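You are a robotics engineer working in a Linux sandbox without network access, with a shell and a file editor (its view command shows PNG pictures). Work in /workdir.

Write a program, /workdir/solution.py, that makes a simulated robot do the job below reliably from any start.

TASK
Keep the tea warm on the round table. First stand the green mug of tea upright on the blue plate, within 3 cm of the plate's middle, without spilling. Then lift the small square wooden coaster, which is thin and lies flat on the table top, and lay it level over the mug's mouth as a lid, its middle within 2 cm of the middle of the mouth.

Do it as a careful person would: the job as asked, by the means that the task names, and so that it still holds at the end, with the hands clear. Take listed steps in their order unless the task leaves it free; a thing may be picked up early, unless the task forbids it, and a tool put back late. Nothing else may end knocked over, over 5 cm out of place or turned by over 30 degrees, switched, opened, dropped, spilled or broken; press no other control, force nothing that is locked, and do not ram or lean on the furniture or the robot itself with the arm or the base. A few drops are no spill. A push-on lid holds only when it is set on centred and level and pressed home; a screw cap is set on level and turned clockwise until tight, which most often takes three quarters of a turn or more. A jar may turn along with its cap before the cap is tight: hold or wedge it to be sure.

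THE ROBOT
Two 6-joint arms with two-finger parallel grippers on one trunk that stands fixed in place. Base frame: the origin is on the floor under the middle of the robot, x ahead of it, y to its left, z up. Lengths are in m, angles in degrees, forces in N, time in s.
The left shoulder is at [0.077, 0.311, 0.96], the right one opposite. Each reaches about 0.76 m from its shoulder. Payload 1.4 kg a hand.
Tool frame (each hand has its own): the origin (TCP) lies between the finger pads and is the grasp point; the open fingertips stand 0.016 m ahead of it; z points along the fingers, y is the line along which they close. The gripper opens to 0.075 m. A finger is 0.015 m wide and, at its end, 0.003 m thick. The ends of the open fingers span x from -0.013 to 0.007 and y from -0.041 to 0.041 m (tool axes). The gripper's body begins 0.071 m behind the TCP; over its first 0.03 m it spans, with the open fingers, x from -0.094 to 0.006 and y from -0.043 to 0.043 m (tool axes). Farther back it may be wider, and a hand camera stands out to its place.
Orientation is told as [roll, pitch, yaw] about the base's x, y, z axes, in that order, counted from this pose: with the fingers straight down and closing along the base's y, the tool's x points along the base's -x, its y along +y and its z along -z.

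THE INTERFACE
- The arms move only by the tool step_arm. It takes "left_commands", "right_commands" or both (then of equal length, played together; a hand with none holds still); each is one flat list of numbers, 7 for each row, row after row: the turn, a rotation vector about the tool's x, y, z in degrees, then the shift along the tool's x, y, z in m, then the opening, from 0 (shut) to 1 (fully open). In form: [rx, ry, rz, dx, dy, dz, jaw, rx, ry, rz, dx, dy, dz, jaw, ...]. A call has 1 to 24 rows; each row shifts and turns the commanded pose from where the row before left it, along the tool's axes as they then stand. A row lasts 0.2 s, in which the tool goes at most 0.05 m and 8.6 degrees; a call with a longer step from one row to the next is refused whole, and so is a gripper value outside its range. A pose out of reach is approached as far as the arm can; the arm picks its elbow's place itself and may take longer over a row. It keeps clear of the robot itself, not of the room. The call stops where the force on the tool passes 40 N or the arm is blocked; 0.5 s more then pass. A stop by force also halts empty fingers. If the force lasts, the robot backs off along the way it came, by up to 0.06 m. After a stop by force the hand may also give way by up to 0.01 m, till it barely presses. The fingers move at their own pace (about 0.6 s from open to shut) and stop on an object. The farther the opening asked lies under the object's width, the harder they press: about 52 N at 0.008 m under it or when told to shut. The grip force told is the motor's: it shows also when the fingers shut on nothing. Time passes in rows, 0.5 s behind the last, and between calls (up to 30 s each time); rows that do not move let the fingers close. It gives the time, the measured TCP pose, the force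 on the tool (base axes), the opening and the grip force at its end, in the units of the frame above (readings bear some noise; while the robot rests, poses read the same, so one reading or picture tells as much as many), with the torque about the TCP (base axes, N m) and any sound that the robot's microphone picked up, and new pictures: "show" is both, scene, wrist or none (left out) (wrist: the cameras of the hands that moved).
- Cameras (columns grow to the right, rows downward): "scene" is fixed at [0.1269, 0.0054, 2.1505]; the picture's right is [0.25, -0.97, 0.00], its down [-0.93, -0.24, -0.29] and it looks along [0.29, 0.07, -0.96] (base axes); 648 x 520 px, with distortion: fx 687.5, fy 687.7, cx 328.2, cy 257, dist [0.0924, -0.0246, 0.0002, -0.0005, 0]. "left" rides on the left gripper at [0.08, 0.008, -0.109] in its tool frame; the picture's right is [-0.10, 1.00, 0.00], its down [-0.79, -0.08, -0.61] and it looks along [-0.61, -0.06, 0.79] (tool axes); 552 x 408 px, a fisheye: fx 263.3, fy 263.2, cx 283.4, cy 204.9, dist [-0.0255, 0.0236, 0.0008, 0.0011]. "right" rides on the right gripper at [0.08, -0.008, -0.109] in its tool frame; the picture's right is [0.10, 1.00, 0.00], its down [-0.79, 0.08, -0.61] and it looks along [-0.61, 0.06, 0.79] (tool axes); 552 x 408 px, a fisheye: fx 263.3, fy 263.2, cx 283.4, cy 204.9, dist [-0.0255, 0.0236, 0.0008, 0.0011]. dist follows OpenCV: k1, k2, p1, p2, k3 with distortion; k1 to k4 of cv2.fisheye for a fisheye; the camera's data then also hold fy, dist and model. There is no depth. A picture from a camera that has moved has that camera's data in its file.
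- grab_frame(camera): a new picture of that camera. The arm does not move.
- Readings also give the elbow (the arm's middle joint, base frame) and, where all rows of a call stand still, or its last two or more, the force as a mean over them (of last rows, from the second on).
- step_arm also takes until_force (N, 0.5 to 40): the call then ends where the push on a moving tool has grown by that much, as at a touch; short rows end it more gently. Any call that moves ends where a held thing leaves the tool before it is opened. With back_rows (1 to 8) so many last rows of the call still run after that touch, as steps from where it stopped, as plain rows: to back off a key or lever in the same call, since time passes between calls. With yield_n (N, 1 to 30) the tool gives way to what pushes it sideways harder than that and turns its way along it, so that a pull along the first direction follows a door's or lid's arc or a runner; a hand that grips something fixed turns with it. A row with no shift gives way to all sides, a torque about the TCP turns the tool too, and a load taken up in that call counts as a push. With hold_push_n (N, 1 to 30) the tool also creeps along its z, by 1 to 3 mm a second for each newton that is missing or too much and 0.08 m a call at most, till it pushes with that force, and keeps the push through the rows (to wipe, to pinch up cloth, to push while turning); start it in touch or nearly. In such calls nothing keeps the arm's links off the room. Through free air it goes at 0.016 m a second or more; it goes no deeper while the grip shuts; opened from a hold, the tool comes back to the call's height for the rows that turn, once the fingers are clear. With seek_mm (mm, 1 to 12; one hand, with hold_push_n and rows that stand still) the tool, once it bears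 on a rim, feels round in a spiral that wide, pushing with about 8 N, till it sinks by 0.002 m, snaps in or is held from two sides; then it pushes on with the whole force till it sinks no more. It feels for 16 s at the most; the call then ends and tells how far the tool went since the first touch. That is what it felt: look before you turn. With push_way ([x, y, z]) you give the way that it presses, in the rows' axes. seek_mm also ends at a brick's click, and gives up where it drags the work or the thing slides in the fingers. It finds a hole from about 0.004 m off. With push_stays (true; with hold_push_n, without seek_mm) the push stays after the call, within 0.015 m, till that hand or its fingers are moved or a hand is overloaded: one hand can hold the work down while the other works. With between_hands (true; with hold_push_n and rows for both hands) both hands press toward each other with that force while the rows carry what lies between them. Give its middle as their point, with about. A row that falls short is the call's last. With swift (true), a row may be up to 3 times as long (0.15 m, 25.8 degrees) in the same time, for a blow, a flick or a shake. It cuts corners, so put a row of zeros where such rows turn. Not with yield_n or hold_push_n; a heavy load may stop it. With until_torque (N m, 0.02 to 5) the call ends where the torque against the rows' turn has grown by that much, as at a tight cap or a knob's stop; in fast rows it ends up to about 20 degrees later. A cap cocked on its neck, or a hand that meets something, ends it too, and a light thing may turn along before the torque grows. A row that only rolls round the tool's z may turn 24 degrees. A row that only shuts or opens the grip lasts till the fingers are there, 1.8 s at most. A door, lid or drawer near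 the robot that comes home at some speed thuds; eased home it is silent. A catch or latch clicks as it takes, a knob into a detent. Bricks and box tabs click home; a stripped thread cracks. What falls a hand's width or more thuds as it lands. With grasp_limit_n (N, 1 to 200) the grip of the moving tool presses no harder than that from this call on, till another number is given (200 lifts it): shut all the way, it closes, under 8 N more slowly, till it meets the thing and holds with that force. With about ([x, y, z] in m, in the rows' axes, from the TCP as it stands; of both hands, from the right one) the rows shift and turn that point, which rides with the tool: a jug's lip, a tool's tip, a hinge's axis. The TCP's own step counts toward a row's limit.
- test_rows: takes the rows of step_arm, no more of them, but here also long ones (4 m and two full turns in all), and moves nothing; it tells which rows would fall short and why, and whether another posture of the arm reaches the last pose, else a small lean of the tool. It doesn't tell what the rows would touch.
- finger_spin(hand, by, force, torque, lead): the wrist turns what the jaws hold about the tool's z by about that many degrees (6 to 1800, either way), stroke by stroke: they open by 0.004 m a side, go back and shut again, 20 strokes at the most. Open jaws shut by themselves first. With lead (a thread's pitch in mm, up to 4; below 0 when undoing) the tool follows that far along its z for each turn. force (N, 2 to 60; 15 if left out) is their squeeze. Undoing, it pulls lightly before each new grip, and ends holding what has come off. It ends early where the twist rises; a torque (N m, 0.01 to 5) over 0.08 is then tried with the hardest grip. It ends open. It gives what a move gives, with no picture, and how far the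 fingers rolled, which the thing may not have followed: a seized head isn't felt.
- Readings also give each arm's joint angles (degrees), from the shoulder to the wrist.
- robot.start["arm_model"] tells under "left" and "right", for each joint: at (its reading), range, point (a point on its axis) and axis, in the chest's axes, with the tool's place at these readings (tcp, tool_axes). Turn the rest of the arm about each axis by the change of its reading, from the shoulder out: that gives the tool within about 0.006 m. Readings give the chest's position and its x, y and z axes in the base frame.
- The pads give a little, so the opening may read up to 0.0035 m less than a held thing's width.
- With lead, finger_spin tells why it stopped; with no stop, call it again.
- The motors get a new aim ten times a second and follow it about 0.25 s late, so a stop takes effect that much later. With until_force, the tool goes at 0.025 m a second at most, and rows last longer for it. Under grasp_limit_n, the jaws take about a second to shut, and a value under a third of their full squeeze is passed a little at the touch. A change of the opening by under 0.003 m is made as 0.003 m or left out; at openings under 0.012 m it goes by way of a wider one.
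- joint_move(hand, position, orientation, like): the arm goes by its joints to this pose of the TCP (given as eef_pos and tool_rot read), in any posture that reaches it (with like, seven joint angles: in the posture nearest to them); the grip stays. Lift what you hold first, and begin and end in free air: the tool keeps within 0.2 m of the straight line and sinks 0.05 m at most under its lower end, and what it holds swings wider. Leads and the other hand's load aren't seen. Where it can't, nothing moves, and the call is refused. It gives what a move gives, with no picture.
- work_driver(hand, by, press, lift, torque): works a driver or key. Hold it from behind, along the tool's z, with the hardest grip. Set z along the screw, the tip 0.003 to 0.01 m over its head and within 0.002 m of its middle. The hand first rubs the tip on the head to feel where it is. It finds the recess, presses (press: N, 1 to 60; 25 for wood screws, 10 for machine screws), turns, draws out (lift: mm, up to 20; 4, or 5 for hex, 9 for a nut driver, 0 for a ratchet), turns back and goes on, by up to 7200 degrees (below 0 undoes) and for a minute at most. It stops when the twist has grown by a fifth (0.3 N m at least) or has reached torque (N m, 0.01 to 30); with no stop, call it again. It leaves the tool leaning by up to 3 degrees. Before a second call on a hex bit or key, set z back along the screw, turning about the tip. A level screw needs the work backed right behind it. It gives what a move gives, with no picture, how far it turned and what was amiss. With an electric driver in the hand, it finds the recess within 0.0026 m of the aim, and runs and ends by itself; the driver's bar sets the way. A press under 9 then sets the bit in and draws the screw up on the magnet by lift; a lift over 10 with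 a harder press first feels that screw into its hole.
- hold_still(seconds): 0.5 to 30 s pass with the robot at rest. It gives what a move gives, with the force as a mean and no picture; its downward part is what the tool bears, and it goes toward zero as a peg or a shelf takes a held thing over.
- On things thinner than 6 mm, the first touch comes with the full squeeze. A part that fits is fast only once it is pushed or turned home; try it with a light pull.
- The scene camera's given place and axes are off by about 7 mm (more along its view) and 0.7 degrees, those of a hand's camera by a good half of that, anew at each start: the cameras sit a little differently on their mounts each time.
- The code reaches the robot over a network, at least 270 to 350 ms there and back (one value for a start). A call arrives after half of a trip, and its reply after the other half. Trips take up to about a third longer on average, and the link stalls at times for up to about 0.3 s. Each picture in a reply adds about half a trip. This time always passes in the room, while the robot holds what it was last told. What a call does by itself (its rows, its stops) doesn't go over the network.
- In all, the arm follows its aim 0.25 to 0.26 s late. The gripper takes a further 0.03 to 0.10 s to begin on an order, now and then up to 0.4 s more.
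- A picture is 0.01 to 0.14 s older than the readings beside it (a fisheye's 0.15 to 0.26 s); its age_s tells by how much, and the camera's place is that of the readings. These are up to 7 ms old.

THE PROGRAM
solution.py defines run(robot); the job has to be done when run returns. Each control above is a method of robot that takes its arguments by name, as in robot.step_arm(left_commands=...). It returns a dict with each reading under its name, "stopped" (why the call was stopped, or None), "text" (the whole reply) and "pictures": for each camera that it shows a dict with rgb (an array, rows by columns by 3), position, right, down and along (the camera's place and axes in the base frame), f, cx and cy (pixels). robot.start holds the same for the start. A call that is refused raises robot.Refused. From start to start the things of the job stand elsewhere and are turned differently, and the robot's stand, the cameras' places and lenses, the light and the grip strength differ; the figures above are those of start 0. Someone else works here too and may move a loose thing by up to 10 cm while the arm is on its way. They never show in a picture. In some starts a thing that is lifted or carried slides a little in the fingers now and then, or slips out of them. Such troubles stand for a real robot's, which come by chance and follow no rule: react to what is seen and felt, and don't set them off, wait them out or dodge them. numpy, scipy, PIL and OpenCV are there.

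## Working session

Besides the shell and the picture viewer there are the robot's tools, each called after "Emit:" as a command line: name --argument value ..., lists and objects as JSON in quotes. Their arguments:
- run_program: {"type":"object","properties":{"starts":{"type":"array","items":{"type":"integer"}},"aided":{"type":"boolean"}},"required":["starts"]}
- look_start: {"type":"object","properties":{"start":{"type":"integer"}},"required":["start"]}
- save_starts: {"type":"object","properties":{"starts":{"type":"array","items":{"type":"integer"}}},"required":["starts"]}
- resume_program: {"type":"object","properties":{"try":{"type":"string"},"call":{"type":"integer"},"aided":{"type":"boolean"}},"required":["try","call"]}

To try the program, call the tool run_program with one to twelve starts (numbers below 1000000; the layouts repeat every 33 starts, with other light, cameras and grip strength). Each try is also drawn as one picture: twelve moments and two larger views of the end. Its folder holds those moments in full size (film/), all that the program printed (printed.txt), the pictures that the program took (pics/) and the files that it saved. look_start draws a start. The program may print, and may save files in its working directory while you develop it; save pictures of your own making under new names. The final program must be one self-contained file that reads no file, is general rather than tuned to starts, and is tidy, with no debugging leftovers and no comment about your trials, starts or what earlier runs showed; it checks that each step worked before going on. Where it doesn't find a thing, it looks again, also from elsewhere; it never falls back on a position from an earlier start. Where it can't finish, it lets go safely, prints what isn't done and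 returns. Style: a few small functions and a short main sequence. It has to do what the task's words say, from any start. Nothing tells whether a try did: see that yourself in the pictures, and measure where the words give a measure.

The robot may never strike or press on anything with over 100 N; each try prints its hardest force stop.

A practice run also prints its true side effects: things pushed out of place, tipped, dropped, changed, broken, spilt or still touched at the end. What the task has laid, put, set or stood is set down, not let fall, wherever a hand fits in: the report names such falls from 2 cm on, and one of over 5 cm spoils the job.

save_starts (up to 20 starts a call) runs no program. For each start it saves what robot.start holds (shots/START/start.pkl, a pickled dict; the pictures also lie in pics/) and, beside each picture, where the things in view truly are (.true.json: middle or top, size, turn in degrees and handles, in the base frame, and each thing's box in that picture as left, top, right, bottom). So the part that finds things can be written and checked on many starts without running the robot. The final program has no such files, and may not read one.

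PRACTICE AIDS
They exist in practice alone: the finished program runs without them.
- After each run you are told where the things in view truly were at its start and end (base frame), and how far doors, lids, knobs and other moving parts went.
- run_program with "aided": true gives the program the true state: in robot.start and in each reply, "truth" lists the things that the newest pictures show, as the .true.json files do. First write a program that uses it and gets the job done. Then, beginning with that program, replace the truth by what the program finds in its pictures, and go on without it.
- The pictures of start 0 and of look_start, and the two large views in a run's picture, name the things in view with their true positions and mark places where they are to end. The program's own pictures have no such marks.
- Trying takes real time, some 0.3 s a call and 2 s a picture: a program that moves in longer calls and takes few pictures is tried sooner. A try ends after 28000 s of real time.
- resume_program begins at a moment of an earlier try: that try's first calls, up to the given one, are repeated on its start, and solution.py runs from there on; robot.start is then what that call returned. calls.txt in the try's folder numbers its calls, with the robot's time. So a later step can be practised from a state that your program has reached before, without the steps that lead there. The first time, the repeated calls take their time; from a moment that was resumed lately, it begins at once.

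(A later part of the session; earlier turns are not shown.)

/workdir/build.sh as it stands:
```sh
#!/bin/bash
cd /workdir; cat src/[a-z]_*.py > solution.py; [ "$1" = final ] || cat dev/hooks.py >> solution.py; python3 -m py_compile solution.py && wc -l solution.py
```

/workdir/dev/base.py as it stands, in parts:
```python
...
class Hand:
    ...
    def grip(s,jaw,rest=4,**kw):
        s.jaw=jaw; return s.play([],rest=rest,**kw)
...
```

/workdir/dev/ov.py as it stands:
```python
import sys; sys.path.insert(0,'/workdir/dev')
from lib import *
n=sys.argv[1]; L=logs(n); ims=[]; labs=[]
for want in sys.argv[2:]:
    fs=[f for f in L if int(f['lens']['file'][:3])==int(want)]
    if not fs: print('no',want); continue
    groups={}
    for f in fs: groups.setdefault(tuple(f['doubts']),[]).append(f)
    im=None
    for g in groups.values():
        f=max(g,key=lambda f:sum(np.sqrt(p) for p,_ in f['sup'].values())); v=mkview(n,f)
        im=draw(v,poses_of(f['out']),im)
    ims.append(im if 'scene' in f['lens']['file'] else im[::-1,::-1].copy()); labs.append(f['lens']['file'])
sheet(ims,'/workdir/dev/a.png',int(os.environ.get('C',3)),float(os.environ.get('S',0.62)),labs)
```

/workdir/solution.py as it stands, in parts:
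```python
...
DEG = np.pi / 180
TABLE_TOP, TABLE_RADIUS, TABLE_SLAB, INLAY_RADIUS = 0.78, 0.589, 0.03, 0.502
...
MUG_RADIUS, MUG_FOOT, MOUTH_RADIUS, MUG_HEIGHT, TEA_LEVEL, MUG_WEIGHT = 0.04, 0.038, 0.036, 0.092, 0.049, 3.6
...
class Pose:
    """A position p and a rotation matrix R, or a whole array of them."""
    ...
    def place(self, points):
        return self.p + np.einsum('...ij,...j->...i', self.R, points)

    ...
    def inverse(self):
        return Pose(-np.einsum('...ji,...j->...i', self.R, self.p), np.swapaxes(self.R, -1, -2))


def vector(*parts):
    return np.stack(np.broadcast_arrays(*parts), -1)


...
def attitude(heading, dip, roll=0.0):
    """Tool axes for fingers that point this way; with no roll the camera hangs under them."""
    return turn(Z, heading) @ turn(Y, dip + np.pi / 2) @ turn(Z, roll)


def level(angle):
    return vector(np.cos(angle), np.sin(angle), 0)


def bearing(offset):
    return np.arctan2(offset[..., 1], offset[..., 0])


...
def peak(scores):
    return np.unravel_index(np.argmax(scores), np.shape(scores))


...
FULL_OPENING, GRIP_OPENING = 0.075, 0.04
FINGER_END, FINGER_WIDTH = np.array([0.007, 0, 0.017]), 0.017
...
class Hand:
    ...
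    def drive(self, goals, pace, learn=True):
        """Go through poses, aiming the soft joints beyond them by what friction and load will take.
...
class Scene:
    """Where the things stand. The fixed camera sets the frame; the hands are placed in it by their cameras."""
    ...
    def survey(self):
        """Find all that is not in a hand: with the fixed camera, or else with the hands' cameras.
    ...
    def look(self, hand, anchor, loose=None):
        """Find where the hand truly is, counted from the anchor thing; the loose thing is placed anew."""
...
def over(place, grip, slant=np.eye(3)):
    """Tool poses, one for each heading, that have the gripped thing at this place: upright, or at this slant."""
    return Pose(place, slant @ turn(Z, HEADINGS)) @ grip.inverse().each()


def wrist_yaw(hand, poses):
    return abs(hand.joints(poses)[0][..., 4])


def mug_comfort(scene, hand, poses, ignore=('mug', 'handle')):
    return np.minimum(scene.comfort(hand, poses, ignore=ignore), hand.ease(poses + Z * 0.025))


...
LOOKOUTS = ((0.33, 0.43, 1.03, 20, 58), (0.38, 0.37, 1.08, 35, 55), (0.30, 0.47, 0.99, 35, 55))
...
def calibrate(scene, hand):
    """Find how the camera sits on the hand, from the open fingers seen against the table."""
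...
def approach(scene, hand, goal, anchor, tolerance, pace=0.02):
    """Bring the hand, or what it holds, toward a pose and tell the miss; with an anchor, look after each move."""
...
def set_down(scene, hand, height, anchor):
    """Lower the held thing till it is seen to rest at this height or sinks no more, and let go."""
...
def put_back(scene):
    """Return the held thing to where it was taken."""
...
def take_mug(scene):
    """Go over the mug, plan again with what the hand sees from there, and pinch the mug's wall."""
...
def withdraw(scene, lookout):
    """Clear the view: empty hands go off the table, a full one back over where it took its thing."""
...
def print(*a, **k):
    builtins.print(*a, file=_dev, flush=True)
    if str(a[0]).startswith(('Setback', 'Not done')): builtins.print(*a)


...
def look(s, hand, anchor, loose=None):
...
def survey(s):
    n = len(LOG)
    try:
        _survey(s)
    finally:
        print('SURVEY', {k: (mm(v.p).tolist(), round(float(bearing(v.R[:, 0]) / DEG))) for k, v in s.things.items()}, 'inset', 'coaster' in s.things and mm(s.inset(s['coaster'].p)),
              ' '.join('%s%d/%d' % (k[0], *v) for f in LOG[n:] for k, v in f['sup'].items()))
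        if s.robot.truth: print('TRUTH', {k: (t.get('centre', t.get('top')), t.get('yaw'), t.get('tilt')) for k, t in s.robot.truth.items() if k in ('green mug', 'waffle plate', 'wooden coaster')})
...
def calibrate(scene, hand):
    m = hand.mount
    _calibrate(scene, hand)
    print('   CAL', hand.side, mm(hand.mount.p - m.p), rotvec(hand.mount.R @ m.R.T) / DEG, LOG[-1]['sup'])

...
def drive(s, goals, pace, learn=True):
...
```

View /workdir/runs/026_start18/film.png

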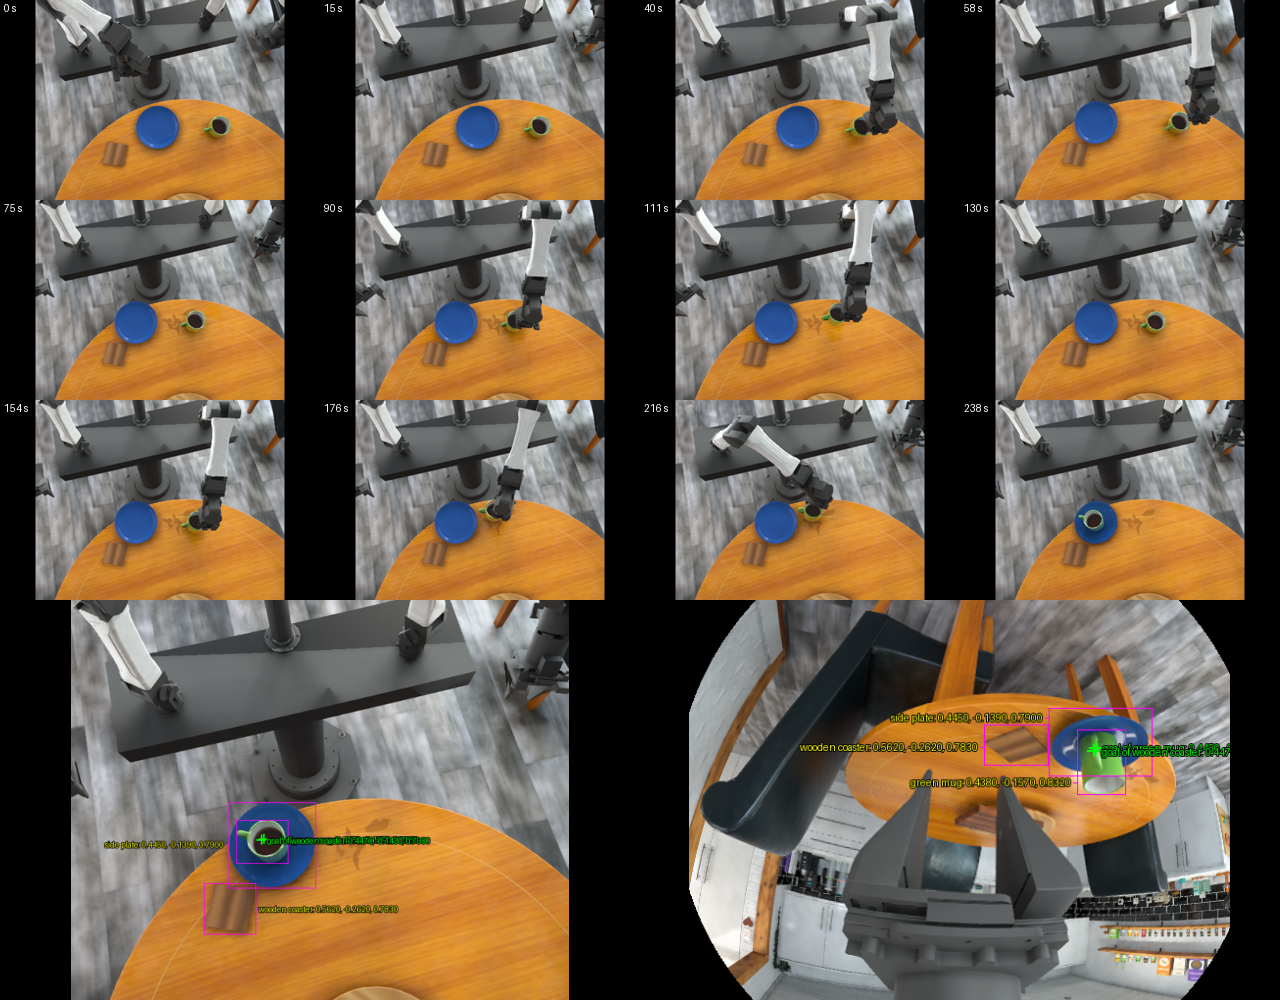

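```bash
cd /workdir && cat > dev/exp_grip.py <<'EOF'

# ================= grip experiment
PARAM = {}
def wall_grips():
    dip = WALL_DIPS[:, None]
    slant = FINGER_WIDTH * np.sin(dip)
    depth = PARAM['depth'] / 1000 + 0 * dip
    end = vector((depth / np.tan(dip) - slant) / 2 + PARAM['fore'] / 1000, [0.035, -0.035], MUG_HEIGHT - depth)
    return (Pose(end, attitude(0, dip)) @ Pose(-FINGER_END)).inverse()

def plan_mug(scene, hands):
    hand = scene.hands[0]; mug = scene['mug']
    poses = over(mug.p, wall_grips(), mug.R)[:, :1]
    sc = mug_comfort(scene, hand, poses, ['mug']).clip(max=1) - wrist_yaw(hand, poses)
    return hand, poses[peak(sc)]

def _run(robot):
    global WALL_DIPS
    scene = Scene(robot)
    calibrate(scene, scene.hands[0])
    withdraw(scene, LOOKOUTS[0]); scene.survey()
    home = scene['mug'].p
    for dip, depth, fore, force in TESTS:
        try:
            WALL_DIPS = np.array([dip * DEG]); PARAM.update(depth=depth, fore=fore)
            hand = scene.hands[0]
            hand.reply = robot.step_arm(left_commands=[0] * 6 + [hand.opening / FULL_OPENING], grasp_limit_n=force, show='none')
            hand = take_mug(scene)
            gaps = [hand.gap]; f = hand.reply['left_grip_force']
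            start = Pose(home + Z * 0.012, (hand.pose @ hand.grip).R)
            hand.drive(start[None] @ hand.grip.inverse(), 0.021); gaps.append(hand.gap)
            scene.look(hand, 'plate'); g0 = hand.grip
            approach(scene, hand, start, 'plate', 0.006); gaps.append(hand.gap)
            for k in range(6):
                ys = np.arange(1, 5) * -0.02 if k % 2 == 0 else np.arange(3, -1, -1) * -0.02
                hand.drive((start + np.outer(ys, Y)) @ hand.grip.inverse(), 0.021); gaps.append(hand.gap)
                if hand.gap < gaps[0] - 0.002: break
            scene.look(hand, 'plate')
            def rel(g):
                r = g.inverse(); e = r.place(FINGER_END)
                fw = level(bearing(r.R[:, 2]))
                return 'depth %.1f fore %.1f dip %.1f roll %.1f' % (1000 * (MUG_HEIGHT - e[2]), 1000 * e @ fw, -np.arcsin(r.R[2, 2]) / DEG, np.arcsin(r.R[2, 1]) / DEG)
            builtins.print('TEST', (dip, depth, fore, force), 'F', f, 'gaps', np.array(gaps) * 1000, '|', rel(g0), '|', rel(hand.grip))
            set_down(scene, hand, TABLE_TOP, 'plate')
        except Setback as e:
            builtins.print('TEST', (dip, depth, fore, force), 'setback', e)
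            if scene.held: put_back(scene)
            withdraw(scene, LOOKOUTS[0]); scene.survey()
TESTS = [(58, 33, 0, 200), (58, 33, -5, 200), (58, 33, 5, 200), (58, 26, 0, 200), (58, 38, 0, 200), (48, 32, 0, 200), (38, 25, 0, 200), (38, 19, 0, 200), (68, 33, 0, 200), (58, 33, 0, 25), (58, 33, 0, 200)]
EOF
./build.sh; cat dev/exp_grip.py >> solution.py
```

```text
1276 solution.py
```

Emit:
run_program --starts '[18,6]' --aided true

```text
start 18: the program ran to its end; ended at 489 s after 293 calls; force stops 0; side effects: none; picture: runs/027_start18/film.png
truly, at the start (base frame, m): green mug middle [0.562, 0.2, 0.826], turned -90.0 degrees; waffle plate top [0.491, -0.047, 0.786], turned 0.0 degrees; wooden coaster middle [0.562, -0.262, 0.783], turned 156.0 degrees; side plate middle [0.491, -0.047, 0.79], turned 0.0 degrees
truly, at the end (base frame, m): green mug middle [0.575, 0.206, 0.826], turned -48.0 degrees; waffle plate top [0.491, -0.047, 0.786], turned 0.0 degrees; wooden coaster middle [0.562, -0.262, 0.783], turned 156.0 degrees; side plate middle [0.491, -0.047, 0.79], turned 0.0 degrees
truly, parts that move: bamboo turntable turns from 0 (shut) to 360 (open) degrees: 0 at the start, 0 to 0 on the way, 0 at the end
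TEST (58, 33, 0, 200) F 56.3 gaps [6.8 6.8 6.8 5.9 5.9 5.9 4.7] | depth 32.8 fore 5.3 dip 58.8 roll 1.8 | depth 25.2 fore 4.1 dip 59.0 roll 1.5
TEST (58, 33, -5, 200) F 56.1 gaps [7.1 7.1 7.1 7.1 7.1 6.5 5.9 5. ] | depth 33.0 fore 3.7 dip 59.5 roll 1.4 | depth 29.8 fore 3.9 dip 64.1 roll 2.8
TEST (58, 33, 5, 200) F 55.5 gaps [7.7 7.7 7.7 7.7 7.7 7.7 7.7 7.7 7.7] | depth 28.8 fore 3.6 dip 55.1 roll 0.7 | depth 28.4 fore 3.3 dip 54.7 roll 0.5
TEST (58, 26, 0, 200) F 55.9 gaps [5.6 5.6 5.6 5.6 5.6 5.6 4.3 3.7 3.7] | depth 26.0 fore 5.1 dip 57.0 roll 1.9 | depth 22.6 fore 0.8 dip 61.3 roll -0.1
TEST (58, 38, 0, 200) F 55.5 gaps [6.8 7.7 3.4 3.1] | depth 38.0 fore 4.7 dip 58.0 roll -0.0 | depth 38.0 fore 4.7 dip 58.0 roll -0.0
TEST (48, 32, 0, 200) setback the left hand doesn't see the mug where it was
TEST (38, 25, 0, 200) F 55.9 gaps [8.4 8.4 8.4 8.1 8.1 8.1 8.1 7.7 7.4] | depth 24.0 fore 7.1 dip 38.4 roll -1.7 | depth 24.0 fore 5.3 dip 42.1 roll -1.0
TEST (38, 19, 0, 200) setback the mug has left the fingers
TEST (68, 33, 0, 200) F 56.5 gaps [6.8 6.5 6.5 6.5 6.5 6.5 6.5 5.6 5.6] | depth 32.5 fore -0.7 dip 68.2 roll 2.2 | depth 30.3 fore 0.9 dip 68.7 roll 2.8
TEST (58, 33, 0, 25) F 49.5 gaps [6.2 6.2 6.2 6.2 6.2 6.2 6.2 6.2 6.2] | depth 33.3 fore 4.6 dip 57.9 roll 1.7 | depth 34.1 fore 7.1 dip 58.8 roll 2.7
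TEST (58, 33, 0, 200) F 56.0 gaps [6.5 6.5 6.5 6.5 6.5 6.5 6.5 6.5 6.5] | depth 33.3 fore 5.4 dip 58.6 roll 1.9 | depth 33.7 fore 6.6 dip 58.9 roll 2.4

start 6: the program ran to its end; ended at 505 s after 318 calls; force stops 0; side effects: none; picture: runs/027_start6/film.png
truly, at the start (base frame, m): green mug middle [0.6, 0.187, 0.826], turned -90.0 degrees; waffle plate top [0.539, -0.011, 0.786], turned 97.0 degrees; wooden coaster middle [0.586, -0.264, 0.783], turned -147.0 degrees; side plate middle [0.539, -0.011, 0.79], turned 97.0 degrees
truly, at the end (base frame, m): green mug middle [0.596, 0.188, 0.826], turned -98.0 degrees; waffle plate top [0.539, -0.011, 0.786], turned 97.0 degrees; wooden coaster middle [0.586, -0.264, 0.783], turned -147.0 degrees; side plate middle [0.539, -0.011, 0.79], turned 97.0 degrees; salt shaker middle [0.942, 0.049, 0.855], turned -134.0 degrees
truly, parts that move: bamboo turntable turns from 0 (shut) to 360 (open) degrees: 0 at the start, 0 to 0 on the way, 0 at the end
TEST (58, 33, 0, 200) F 58.2 gaps [6.7 6.7 6.7 6.7 6.7 6.7 6.7 6.7 6.7] | depth 33.4 fore 7.4 dip 59.4 roll 2.6 | depth 33.5 fore 7.9 dip 59.6 roll 2.9
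TEST (58, 33, -5, 200) F 57.9 gaps [7.7 7.7 7.7 7.7 7.7 7.7 7.7 7.7 7.7] | depth 33.3 fore 5.2 dip 59.5 roll 1.5 | depth 33.3 fore 5.6 dip 59.5 roll 1.7
TEST (58, 33, 5, 200) F 58.2 gaps [6.4 6.4 6.4 6.4 6.4 6.4 6.4 6.4 6.4] | depth 33.2 fore 7.4 dip 60.1 roll 2.8 | depth 33.3 fore 7.6 dip 60.4 roll 3.0
TEST (58, 26, 0, 200) F 58.0 gaps [7. 7. 7. 7. 7. 7. 7. 7. 7.] | depth 28.4 fore 4.5 dip 59.5 roll 1.1 | depth 28.3 fore 4.5 dip 59.5 roll 1.1
TEST (58, 38, 0, 200) F 58.1 gaps [8. 8. 8. 8. 8. 8. 8. 8. 8.] | depth 37.8 fore 7.3 dip 58.5 roll 1.6 | depth 38.0 fore 7.4 dip 58.7 roll 1.7
TEST (48, 32, 0, 200) F 58.3 gaps [8.3 8.3 8.3 8.3 8.3 8.3 8.3 8.3 8.3] | depth 32.8 fore 9.9 dip 47.7 roll 0.7 | depth 33.1 fore 9.7 dip 47.4 roll 0.5
TEST (38, 25, 0, 200) F 58.0 gaps [8.6 8.6 8.6 8.6 8.6 8.6 8.6 8.6 8.6] | depth 24.3 fore 11.9 dip 37.3 roll 0.3 | depth 24.1 fore 12.1 dip 37.5 roll 0.5
TEST (38, 19, 0, 200) F 57.5 gaps [7.4 7.4 7.4 7.4 7.4 7.4 7.4 7.4 7.4] | depth 18.5 fore 7.7 dip 36.3 roll -0.1 | depth 18.5 fore 7.5 dip 35.8 roll -0.3
TEST (68, 33, 0, 200) F 57.8 gaps [7.4 7.4 7.4 7.4 7.4 7.4 7.4 7.4 7.4] | depth 29.8 fore 1.2 dip 66.8 roll 1.7 | depth 29.8 fore 1.5 dip 66.9 roll 2.0
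TEST (58, 33, 0, 25) F 37.3 gaps [7.7 7.7 7.7 7.7 7.7 7.7 7.7 7.7 7.7] | depth 31.6 fore 6.1 dip 57.6 roll 1.0 | depth 31.5 fore 6.3 dip 57.6 roll 1.1
TEST (58, 33, 0, 200) F 58.2 gaps [7.7 7.7 7.7 7.7 7.7 7.7 7.7 7.7 7.7] | depth 32.6 fore 6.5 dip 57.5 roll 1.4 | depth 32.3 fore 6.7 dip 57.4 roll 1.6
```

```bash
cd /workdir && C=3 S=0.5 python3 dev/ov.py 26_18 24 26 30 58 60 91
```

```text
(no output)
```

View /workdir/dev/a.png

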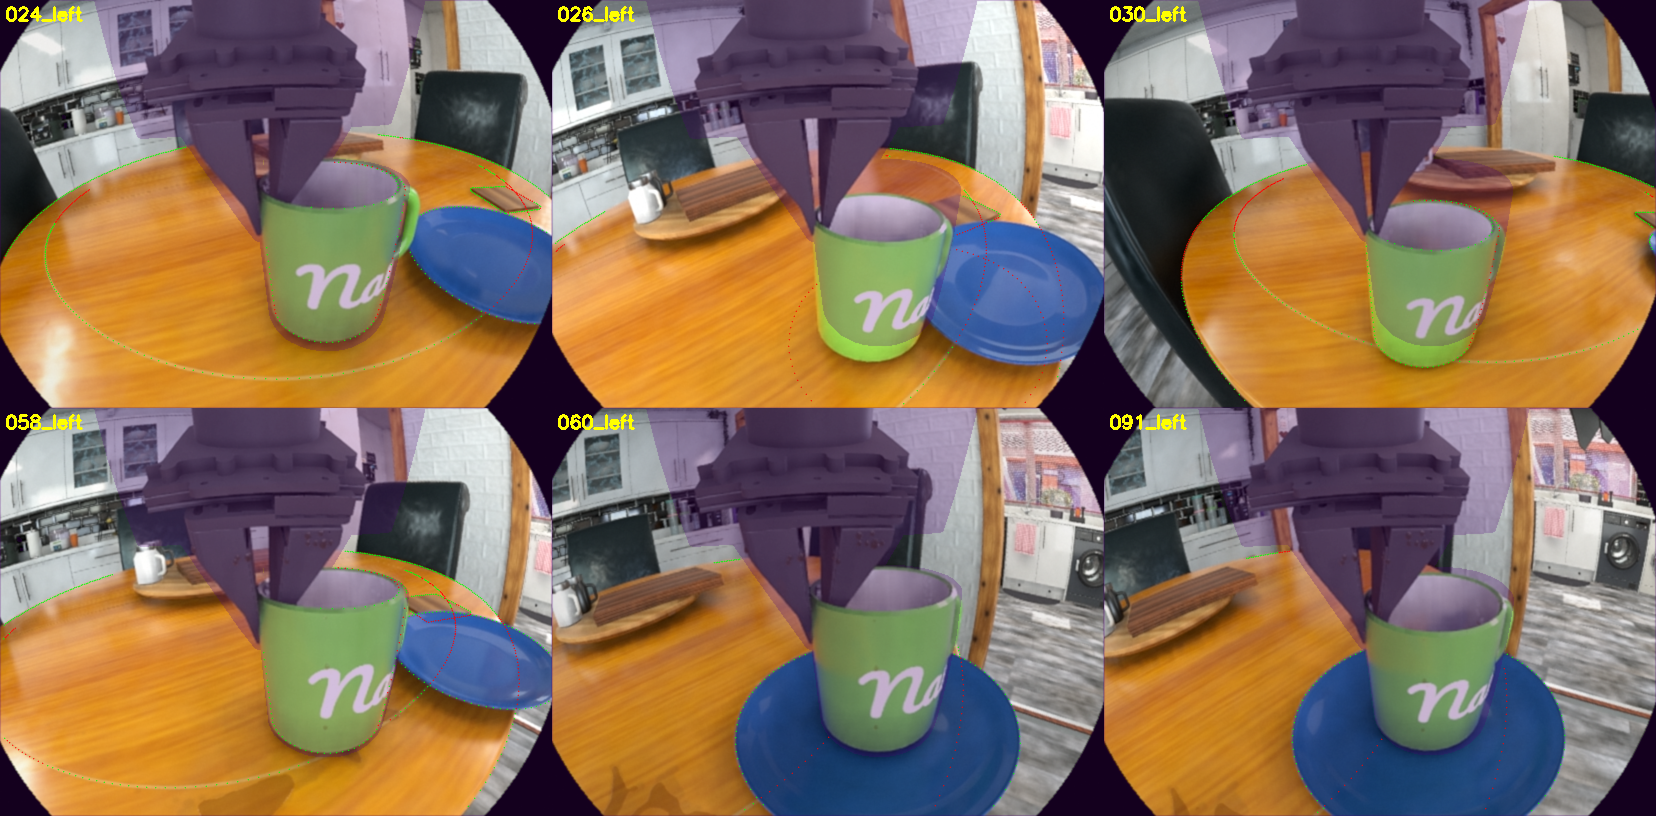

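```bash
cd /workdir; wc -l src/*.py dev/hooks.py; cat src/a_head.py src/c_hand.py
```

```text
  101 src/a_head.py
  227 src/b_vision.py
  187 src/c_hand.py
  172 src/d_scene.py
  187 src/e_plan.py
  257 src/f_steps.py
  145 dev/hooks.py
 1276 total
"""Stand the mug of tea on the plate, then lay the coaster on it as a lid.

Both things are wider than the gripper opens. The mug is pinched by its wall, above the tea.
The coaster is slid part way over the table's edge and pinched by its faces.
The arms' readings are only rough, so every approach is steered by fitting the outlines of the
things to the pictures. Units are m, rad and N; a thing's origin is the middle of its underside.
"""
from contextlib import suppress

import cv2
import numpy as np
from scipy.spatial.transform import Rotation

X, Y, Z = np.eye(3)
DEG = np.pi / 180

TABLE_TOP, TABLE_RADIUS, TABLE_SLAB, INLAY_RADIUS = 0.78, 0.589, 0.03, 0.502
TRAY_RADIUS, TRAY_HEIGHT = 0.21, 0.16
PLATE_RADIUS, PLATE_RIM, PLATE_FLOOR = 0.0997, 0.0195, 0.006
MUG_RADIUS, MUG_FOOT, MOUTH_RADIUS, MUG_HEIGHT, TEA_LEVEL, MUG_WEIGHT = 0.04, 0.038, 0.036, 0.092, 0.049, 3.6
HANDLE = np.array([[54, 0, 72], [64, 0, 72], [70, 0, 62], [70, 0, 48], [66, 0, 36], [56, 0, 28]]) / 1000
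COASTER_HALF, COASTER_THICK = 0.0475, 0.0055
OPEN_FINGER = np.array([[-47.2, 37.5, -45], [-27.8, 37.5, -15], [-5.2, 37.5, 16], [7, 38.5, 18], [7, 41.9, 2],
                        [7, 44.3, -12], [7, 49.6, -25], [7, 55.1, -38], [7, 60.1, -50]]) / 1000


class Setback(Exception):
    """A step did not work out; the hands withdraw and the job goes on from a new look."""


# ---------------------------------------------------------------- geometry

class Pose:
    """A position p and a rotation matrix R, or a whole array of them."""

    def __init__(self, p, R=np.eye(3)):
        shape = np.broadcast_shapes(np.shape(p)[:-1], np.shape(R)[:-2])
        self.p, self.R = np.broadcast_to(p, (*shape, 3)), np.broadcast_to(R, (*shape, 3, 3))

    def __getitem__(self, index):
        return Pose(self.p[index], self.R[index])

    def __add__(self, shift):
        return Pose(self.p + shift, self.R)

    def __matmul__(self, inner):
        return Pose(self.place(inner.p), self.R @ inner.R)

    def place(self, points):
        return self.p + np.einsum('...ij,...j->...i', self.R, points)

    def each(self):
        """With a further axis, to be paired with each of a list of points or poses."""
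        return Pose(self.p[..., None, :], self.R[..., None, :, :])

    def inverse(self):
        return Pose(-np.einsum('...ji,...j->...i', self.R, self.p), np.swapaxes(self.R, -1, -2))


def vector(*parts):
    return np.stack(np.broadcast_arrays(*parts), -1)


def turn(axis, angle=1.0):
    rotvec = np.multiply.outer(angle, axis)
    return Rotation.from_rotvec(rotvec.reshape(-1, 3)).as_matrix().reshape(*rotvec.shape, 3)


def rotvec(R):
    return Rotation.from_matrix(np.array(R)).as_rotvec()


def attitude(heading, dip, roll=0.0):
    """Tool axes for fingers that point this way; with no roll the camera hangs under them."""
    return turn(Z, heading) @ turn(Y, dip + np.pi / 2) @ turn(Z, roll)


def level(angle):
    return vector(np.cos(angle), np.sin(angle), 0)


def bearing(offset):
    return np.arctan2(offset[..., 1], offset[..., 0])


def span(offset):
    return np.hypot(offset[..., 0], offset[..., 1])


def circle(radius, count):
    return radius * level(np.arange(count) * 2 * np.pi / count)


def ramp(value, zero, one):
    return np.clip((value - zero) / (one - zero), 0, 1)


def peak(scores):
    return np.unravel_index(np.argmax(scores), np.shape(scores))


# ---------------------------------------------------------------- the arms

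LINKS = (((0, 0, 0), Z), ((0.02, 0, 0), Y), ((0, 0, 0.264), Y), ((0.245, 0, 0.06), Y), ((0, 0, 0.074), -X), ((0, 0, 0), Z))
WRIST_TO_TCP = np.array([0.044, 0, 0.1663])
LOW, HIGH = np.array([[-140, -88, -88, 2, -88, -118], [140, 118, 85, 178, 88, 118]]) * DEG
STIFFNESS, FRICTION = np.array([80, 80, 62, 11, 10, 10]), np.array([0.15, 0.85, 0.42, 0.32, 0.25, 0.2]) * DEG
DROOP, WRIST_SPARE = np.array([[0, 0.3, 0, 0.2, 0, 0], [0, 0, 0, 5, 0, 0]]) * DEG
FULL_OPENING, GRIP_OPENING = 0.075, 0.04
FINGER_END, FINGER_WIDTH = np.array([0.007, 0, 0.017]), 0.017


def finger(sign, opening):
    """Corners of a finger in tool axes: four at its tip, then four at its root."""
    return np.array([[x, sign * (opening / 2 + y), z]
                     for z, back, thick in ((0.017, -0.01, 0.003), (-0.062, -0.078, 0.028))
                     for x in (0.007, back) for y in (0, thick)])


def hull(opening):
    """Balls that stand for the hand: middles in tool axes, radii, and the gap that each should keep."""
    fingers = np.array([finger(sign, opening) for sign in (1, -1)])
    rows = [[*corner, 0, 0.007 + 0.013 * part]
            for part in (0, 0.25, 0.6, 1) for corner in (fingers[:, 1:4:2] * (1 - part) + fingers[:, 5::2] * part).reshape(-1, 3)]
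    rows += [[x, y, -0.086, 0.015, 0.02] for x in (-0.08, -0.008) for y in (-0.03, 0.03)]
    rows += [[-0.044, 0, z, 0.04, 0.02] for z in (-0.12, -0.17)] + [[0.08, 0, -0.115, 0.025, 0.02]]
    rows = np.array(rows)
    return rows[:, :3], rows[:, 3], rows[:, 4]


class Hand:
    """One arm. Its goals are true poses; error is how these differ from what the motors read."""

    def __init__(self, robot, side):
        self.robot, self.side, self.reply = robot, side, robot.start
        self.outward = 1 if side == 'left' else -1
        self.base = np.array(robot.start['chest position']) + [0.06, 0.3 * self.outward, 0]
        self.mount = self.reading.inverse() @ View(robot.start['pictures'][side]).pose
        self.error = Pose(np.zeros(3))
        self.aim, self.trim = self.joints(self.reading)[0], np.zeros(6)
        self.goal, self.opening, self.load = self.reading, FULL_OPENING, 0.0
        self.held = self.grip = self.taken_at = self.way_out = None

    @property
    def reading(self):
        turned = Rotation.from_euler('xyz', self.reply[self.side + '_tool_rot'], degrees=True).as_matrix()
        return Pose(np.array(self.reply[self.side + '_eef_pos']), turned @ np.diag([-1, 1, -1]))

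    @property
    def pose(self):
        return self.true(self.reading)

    @property
    def gap(self):
        return self.reply[self.side + '_opening']

    @property
    def weight(self):
        return MUG_WEIGHT if self.held == 'mug' else 0.0

    def true(self, reading):
        return Pose(reading.p + self.error.p, self.error.R @ reading.R)

    def as_read(self, pose):
        return Pose(pose.p - self.error.p, self.error.R.T @ pose.R)

    def forward(self, q):
        pose = Pose(self.base)
        for (offset, axis), angle in zip(LINKS, np.moveaxis(q, -1, 0)):
            pose = pose @ Pose(offset, turn(axis, angle))
        return pose @ Pose(WRIST_TO_TCP)

    def joints(self, pose):
        """The joint angles for a pose as it is read, and how much farther the arm could stretch."""
        wrist = pose.place(-WRIST_TO_TCP) - self.base
        azimuth = bearing(wrist)
        axes = turn(Z, -azimuth) @ pose.R
        dip, yaw = np.arctan2(-axes[..., 2, 2], axes[..., 0, 2]), np.arcsin(np.clip(axes[..., 1, 2], -1, 1))
        roll = np.arctan2(axes[..., 1, 0], axes[..., 1, 1])
        out, up = span(wrist) - 0.02 - 0.074 * np.cos(dip), wrist[..., 2] + 0.074 * np.sin(dip)
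        upper, fore, kink = 0.264, np.hypot(0.245, 0.06), np.arctan2(0.06, 0.245)
        chord, slope = np.hypot(out, up), np.arctan2(up, out)
        first, second = (np.arccos(np.clip((a * a + chord ** 2 - b * b) / (2 * a * chord), -1, 1))
                         for a, b in ((upper, fore), (fore, upper)))
        shoulder, forearm = np.pi / 2 - slope - first, second - slope + kink
        return vector(azimuth, shoulder, forearm - shoulder, np.pi / 2 + dip - forearm, yaw, roll), upper + fore - chord

    def ease(self, poses):
        """How far these poses are from the arm's limits: 1 is ample, 0 is at a limit."""
        slack, poses = self.joints(self.as_read(poses))[1], poses + -self.error.p * [1, 1, 0]
        q, wrist = self.joints(poses)[0], poses.place(-WRIST_TO_TCP)
        off_trunk = np.maximum(wrist[..., 0] - 0.24, abs(wrist[..., 1]) - 0.32)
        off_limits = np.minimum(q - WRIST_SPARE - LOW, HIGH - q).min(-1)
        return np.min([slack / 0.015, off_trunk / 0.025, off_limits / (10 * DEG)], axis=0)

    def wanted(self, goal):
        return self.joints(self.as_read(goal))[0]

    def bracing(self, q):
        """What the soft joints have to be aimed beyond q to bear the load, or to press if it is below 0."""
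        point = self.grip.p if self.held else FINGER_END
        heights = self.forward(q + 1e-4 * np.vstack([np.zeros(6), np.eye(6)])).place(point)[:, 2]
        return self.load * (heights[1:] - heights[0]) / 1e-4 / STIFFNESS

    def play(self, aims=(), pace=0.03, rest=0, show='none'):
        """Go through these joint angles, at most pace far in a row, then stand still for some rows."""
        rows = []
        for aim in np.clip(np.reshape(aims, (-1, 6)), LOW + 2 * DEG, HIGH - 2 * DEG):
            count = 1
            while True:
                path = self.forward(np.linspace(self.aim, aim, count + 1))
                steps = path[:-1].inverse() @ path[1:]
                turns = rotvec(steps.R) / DEG
                excess = max(np.linalg.norm(steps.p, axis=1).max() / pace, np.linalg.norm(turns, axis=1).max() / (200 * pace))
                if excess <= 1:
                    break
                count = int(count * excess) + 1
            rows += np.hstack([turns, steps.p]).tolist()
            self.aim = aim
        rows = [row + [self.opening / FULL_OPENING] for row in rows + [[0.0] * 6] * rest]
        for first in range(0, len(rows), 24):
            self.reply = self.robot.step_arm(**{self.side + '_commands': sum(rows[first:first + 24], [])}, show=show)
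            halt = self.reply['stopped'] or 'out of reach' in self.reply['text'] and 'a pose is out of reach'
            if halt:
                self.aim_anew()
            if self.held and self.gap < 0.001:
                lost, self.held, self.load = self.held, None, 0.0
                raise Setback(f'the {lost} has left the fingers')
            if halt:
                raise Setback(halt)

    def aim_anew(self):
        """After a halt the commanded pose is not known: set it to the pose that is read."""
        self.aim, self.goal, self.trim = self.joints(self.reading)[0], self.pose, np.zeros(6)
        position, orientation, like = (self.reply[self.side + key] for key in ('_eef_pos', '_tool_rot', '_joint angles'))
        with suppress(self.robot.Refused):
            self.reply = self.robot.joint_move(hand=self.side, position=position, orientation=orientation, like=like)

    def drive(self, goals, pace, learn=True):
        """Go through poses, aiming the soft joints beyond them by what friction and load will take.

        In free air the hand can learn what the joints still fall short by, and make up for it in the next move.
        """
        wanted = self.wanted(goals)
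        sense = np.clip(np.diff(wanted, axis=0, prepend=self.joints(self.reading)[0][None]) / (0.3 * DEG), -1, 1)
        self.goal = goals[-1]
        self.play(wanted + sense * FRICTION - DROOP + self.trim + [self.bracing(q) for q in wanted], pace)
        if learn:
            self.trim = np.clip(self.trim + 0.4 * (wanted[-1] - self.joints(self.reading)[0]), -3 * DEG, 3 * DEG)

    def move(self, goal, pace=0.03, learn=True):
        """Go straight to a pose."""
        step = self.goal.inverse() @ goal
        parts = np.linspace(0, 1, int(np.linalg.norm(step.p) / 0.03) + 2)[1:]
        self.drive(self.goal @ Pose(np.outer(parts, step.p), turn(rotvec(step.R), parts)), pace, learn)

    def bear(self, load):
        """Take up or give off a load where the hand is."""
        self.load = load
        self.move(self.goal, 0.01, learn=False)

    def relax(self):
        """Take the strain out of the joints, so that the hand doesn't spring away when it comes free."""
        self.load, self.trim, self.goal = 0.0, np.zeros(6), self.pose
        self.play([self.joints(self.reading)[0]], 0.01)

    def open(self, opening):
        self.opening = opening
        self.play(rest=4)

    def picture(self):
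        self.play(rest=2, show='wrist')
        return View(self.reply['pictures'][self.side])

    def view(self):
        """A picture placed where the hand is thought to be, the gripper left out."""
        view = self.picture()
        view.pose = self.pose @ self.mount
        housing = np.array([[x, y, z] for x in (-0.094, 0.008) for y in (-0.046, 0.046) for z in (-0.13, -0.062)])
        for corners in (housing, finger(1, self.gap), finger(-1, self.gap)):
            view.clear *= 1 - view.cover(self.pose.place(corners))
        return view

    def seen_at(self, camera):
        true, reading = camera @ self.mount.inverse(), self.reading
        self.error = Pose(true.p - reading.p, true.R @ reading.R.T)
```

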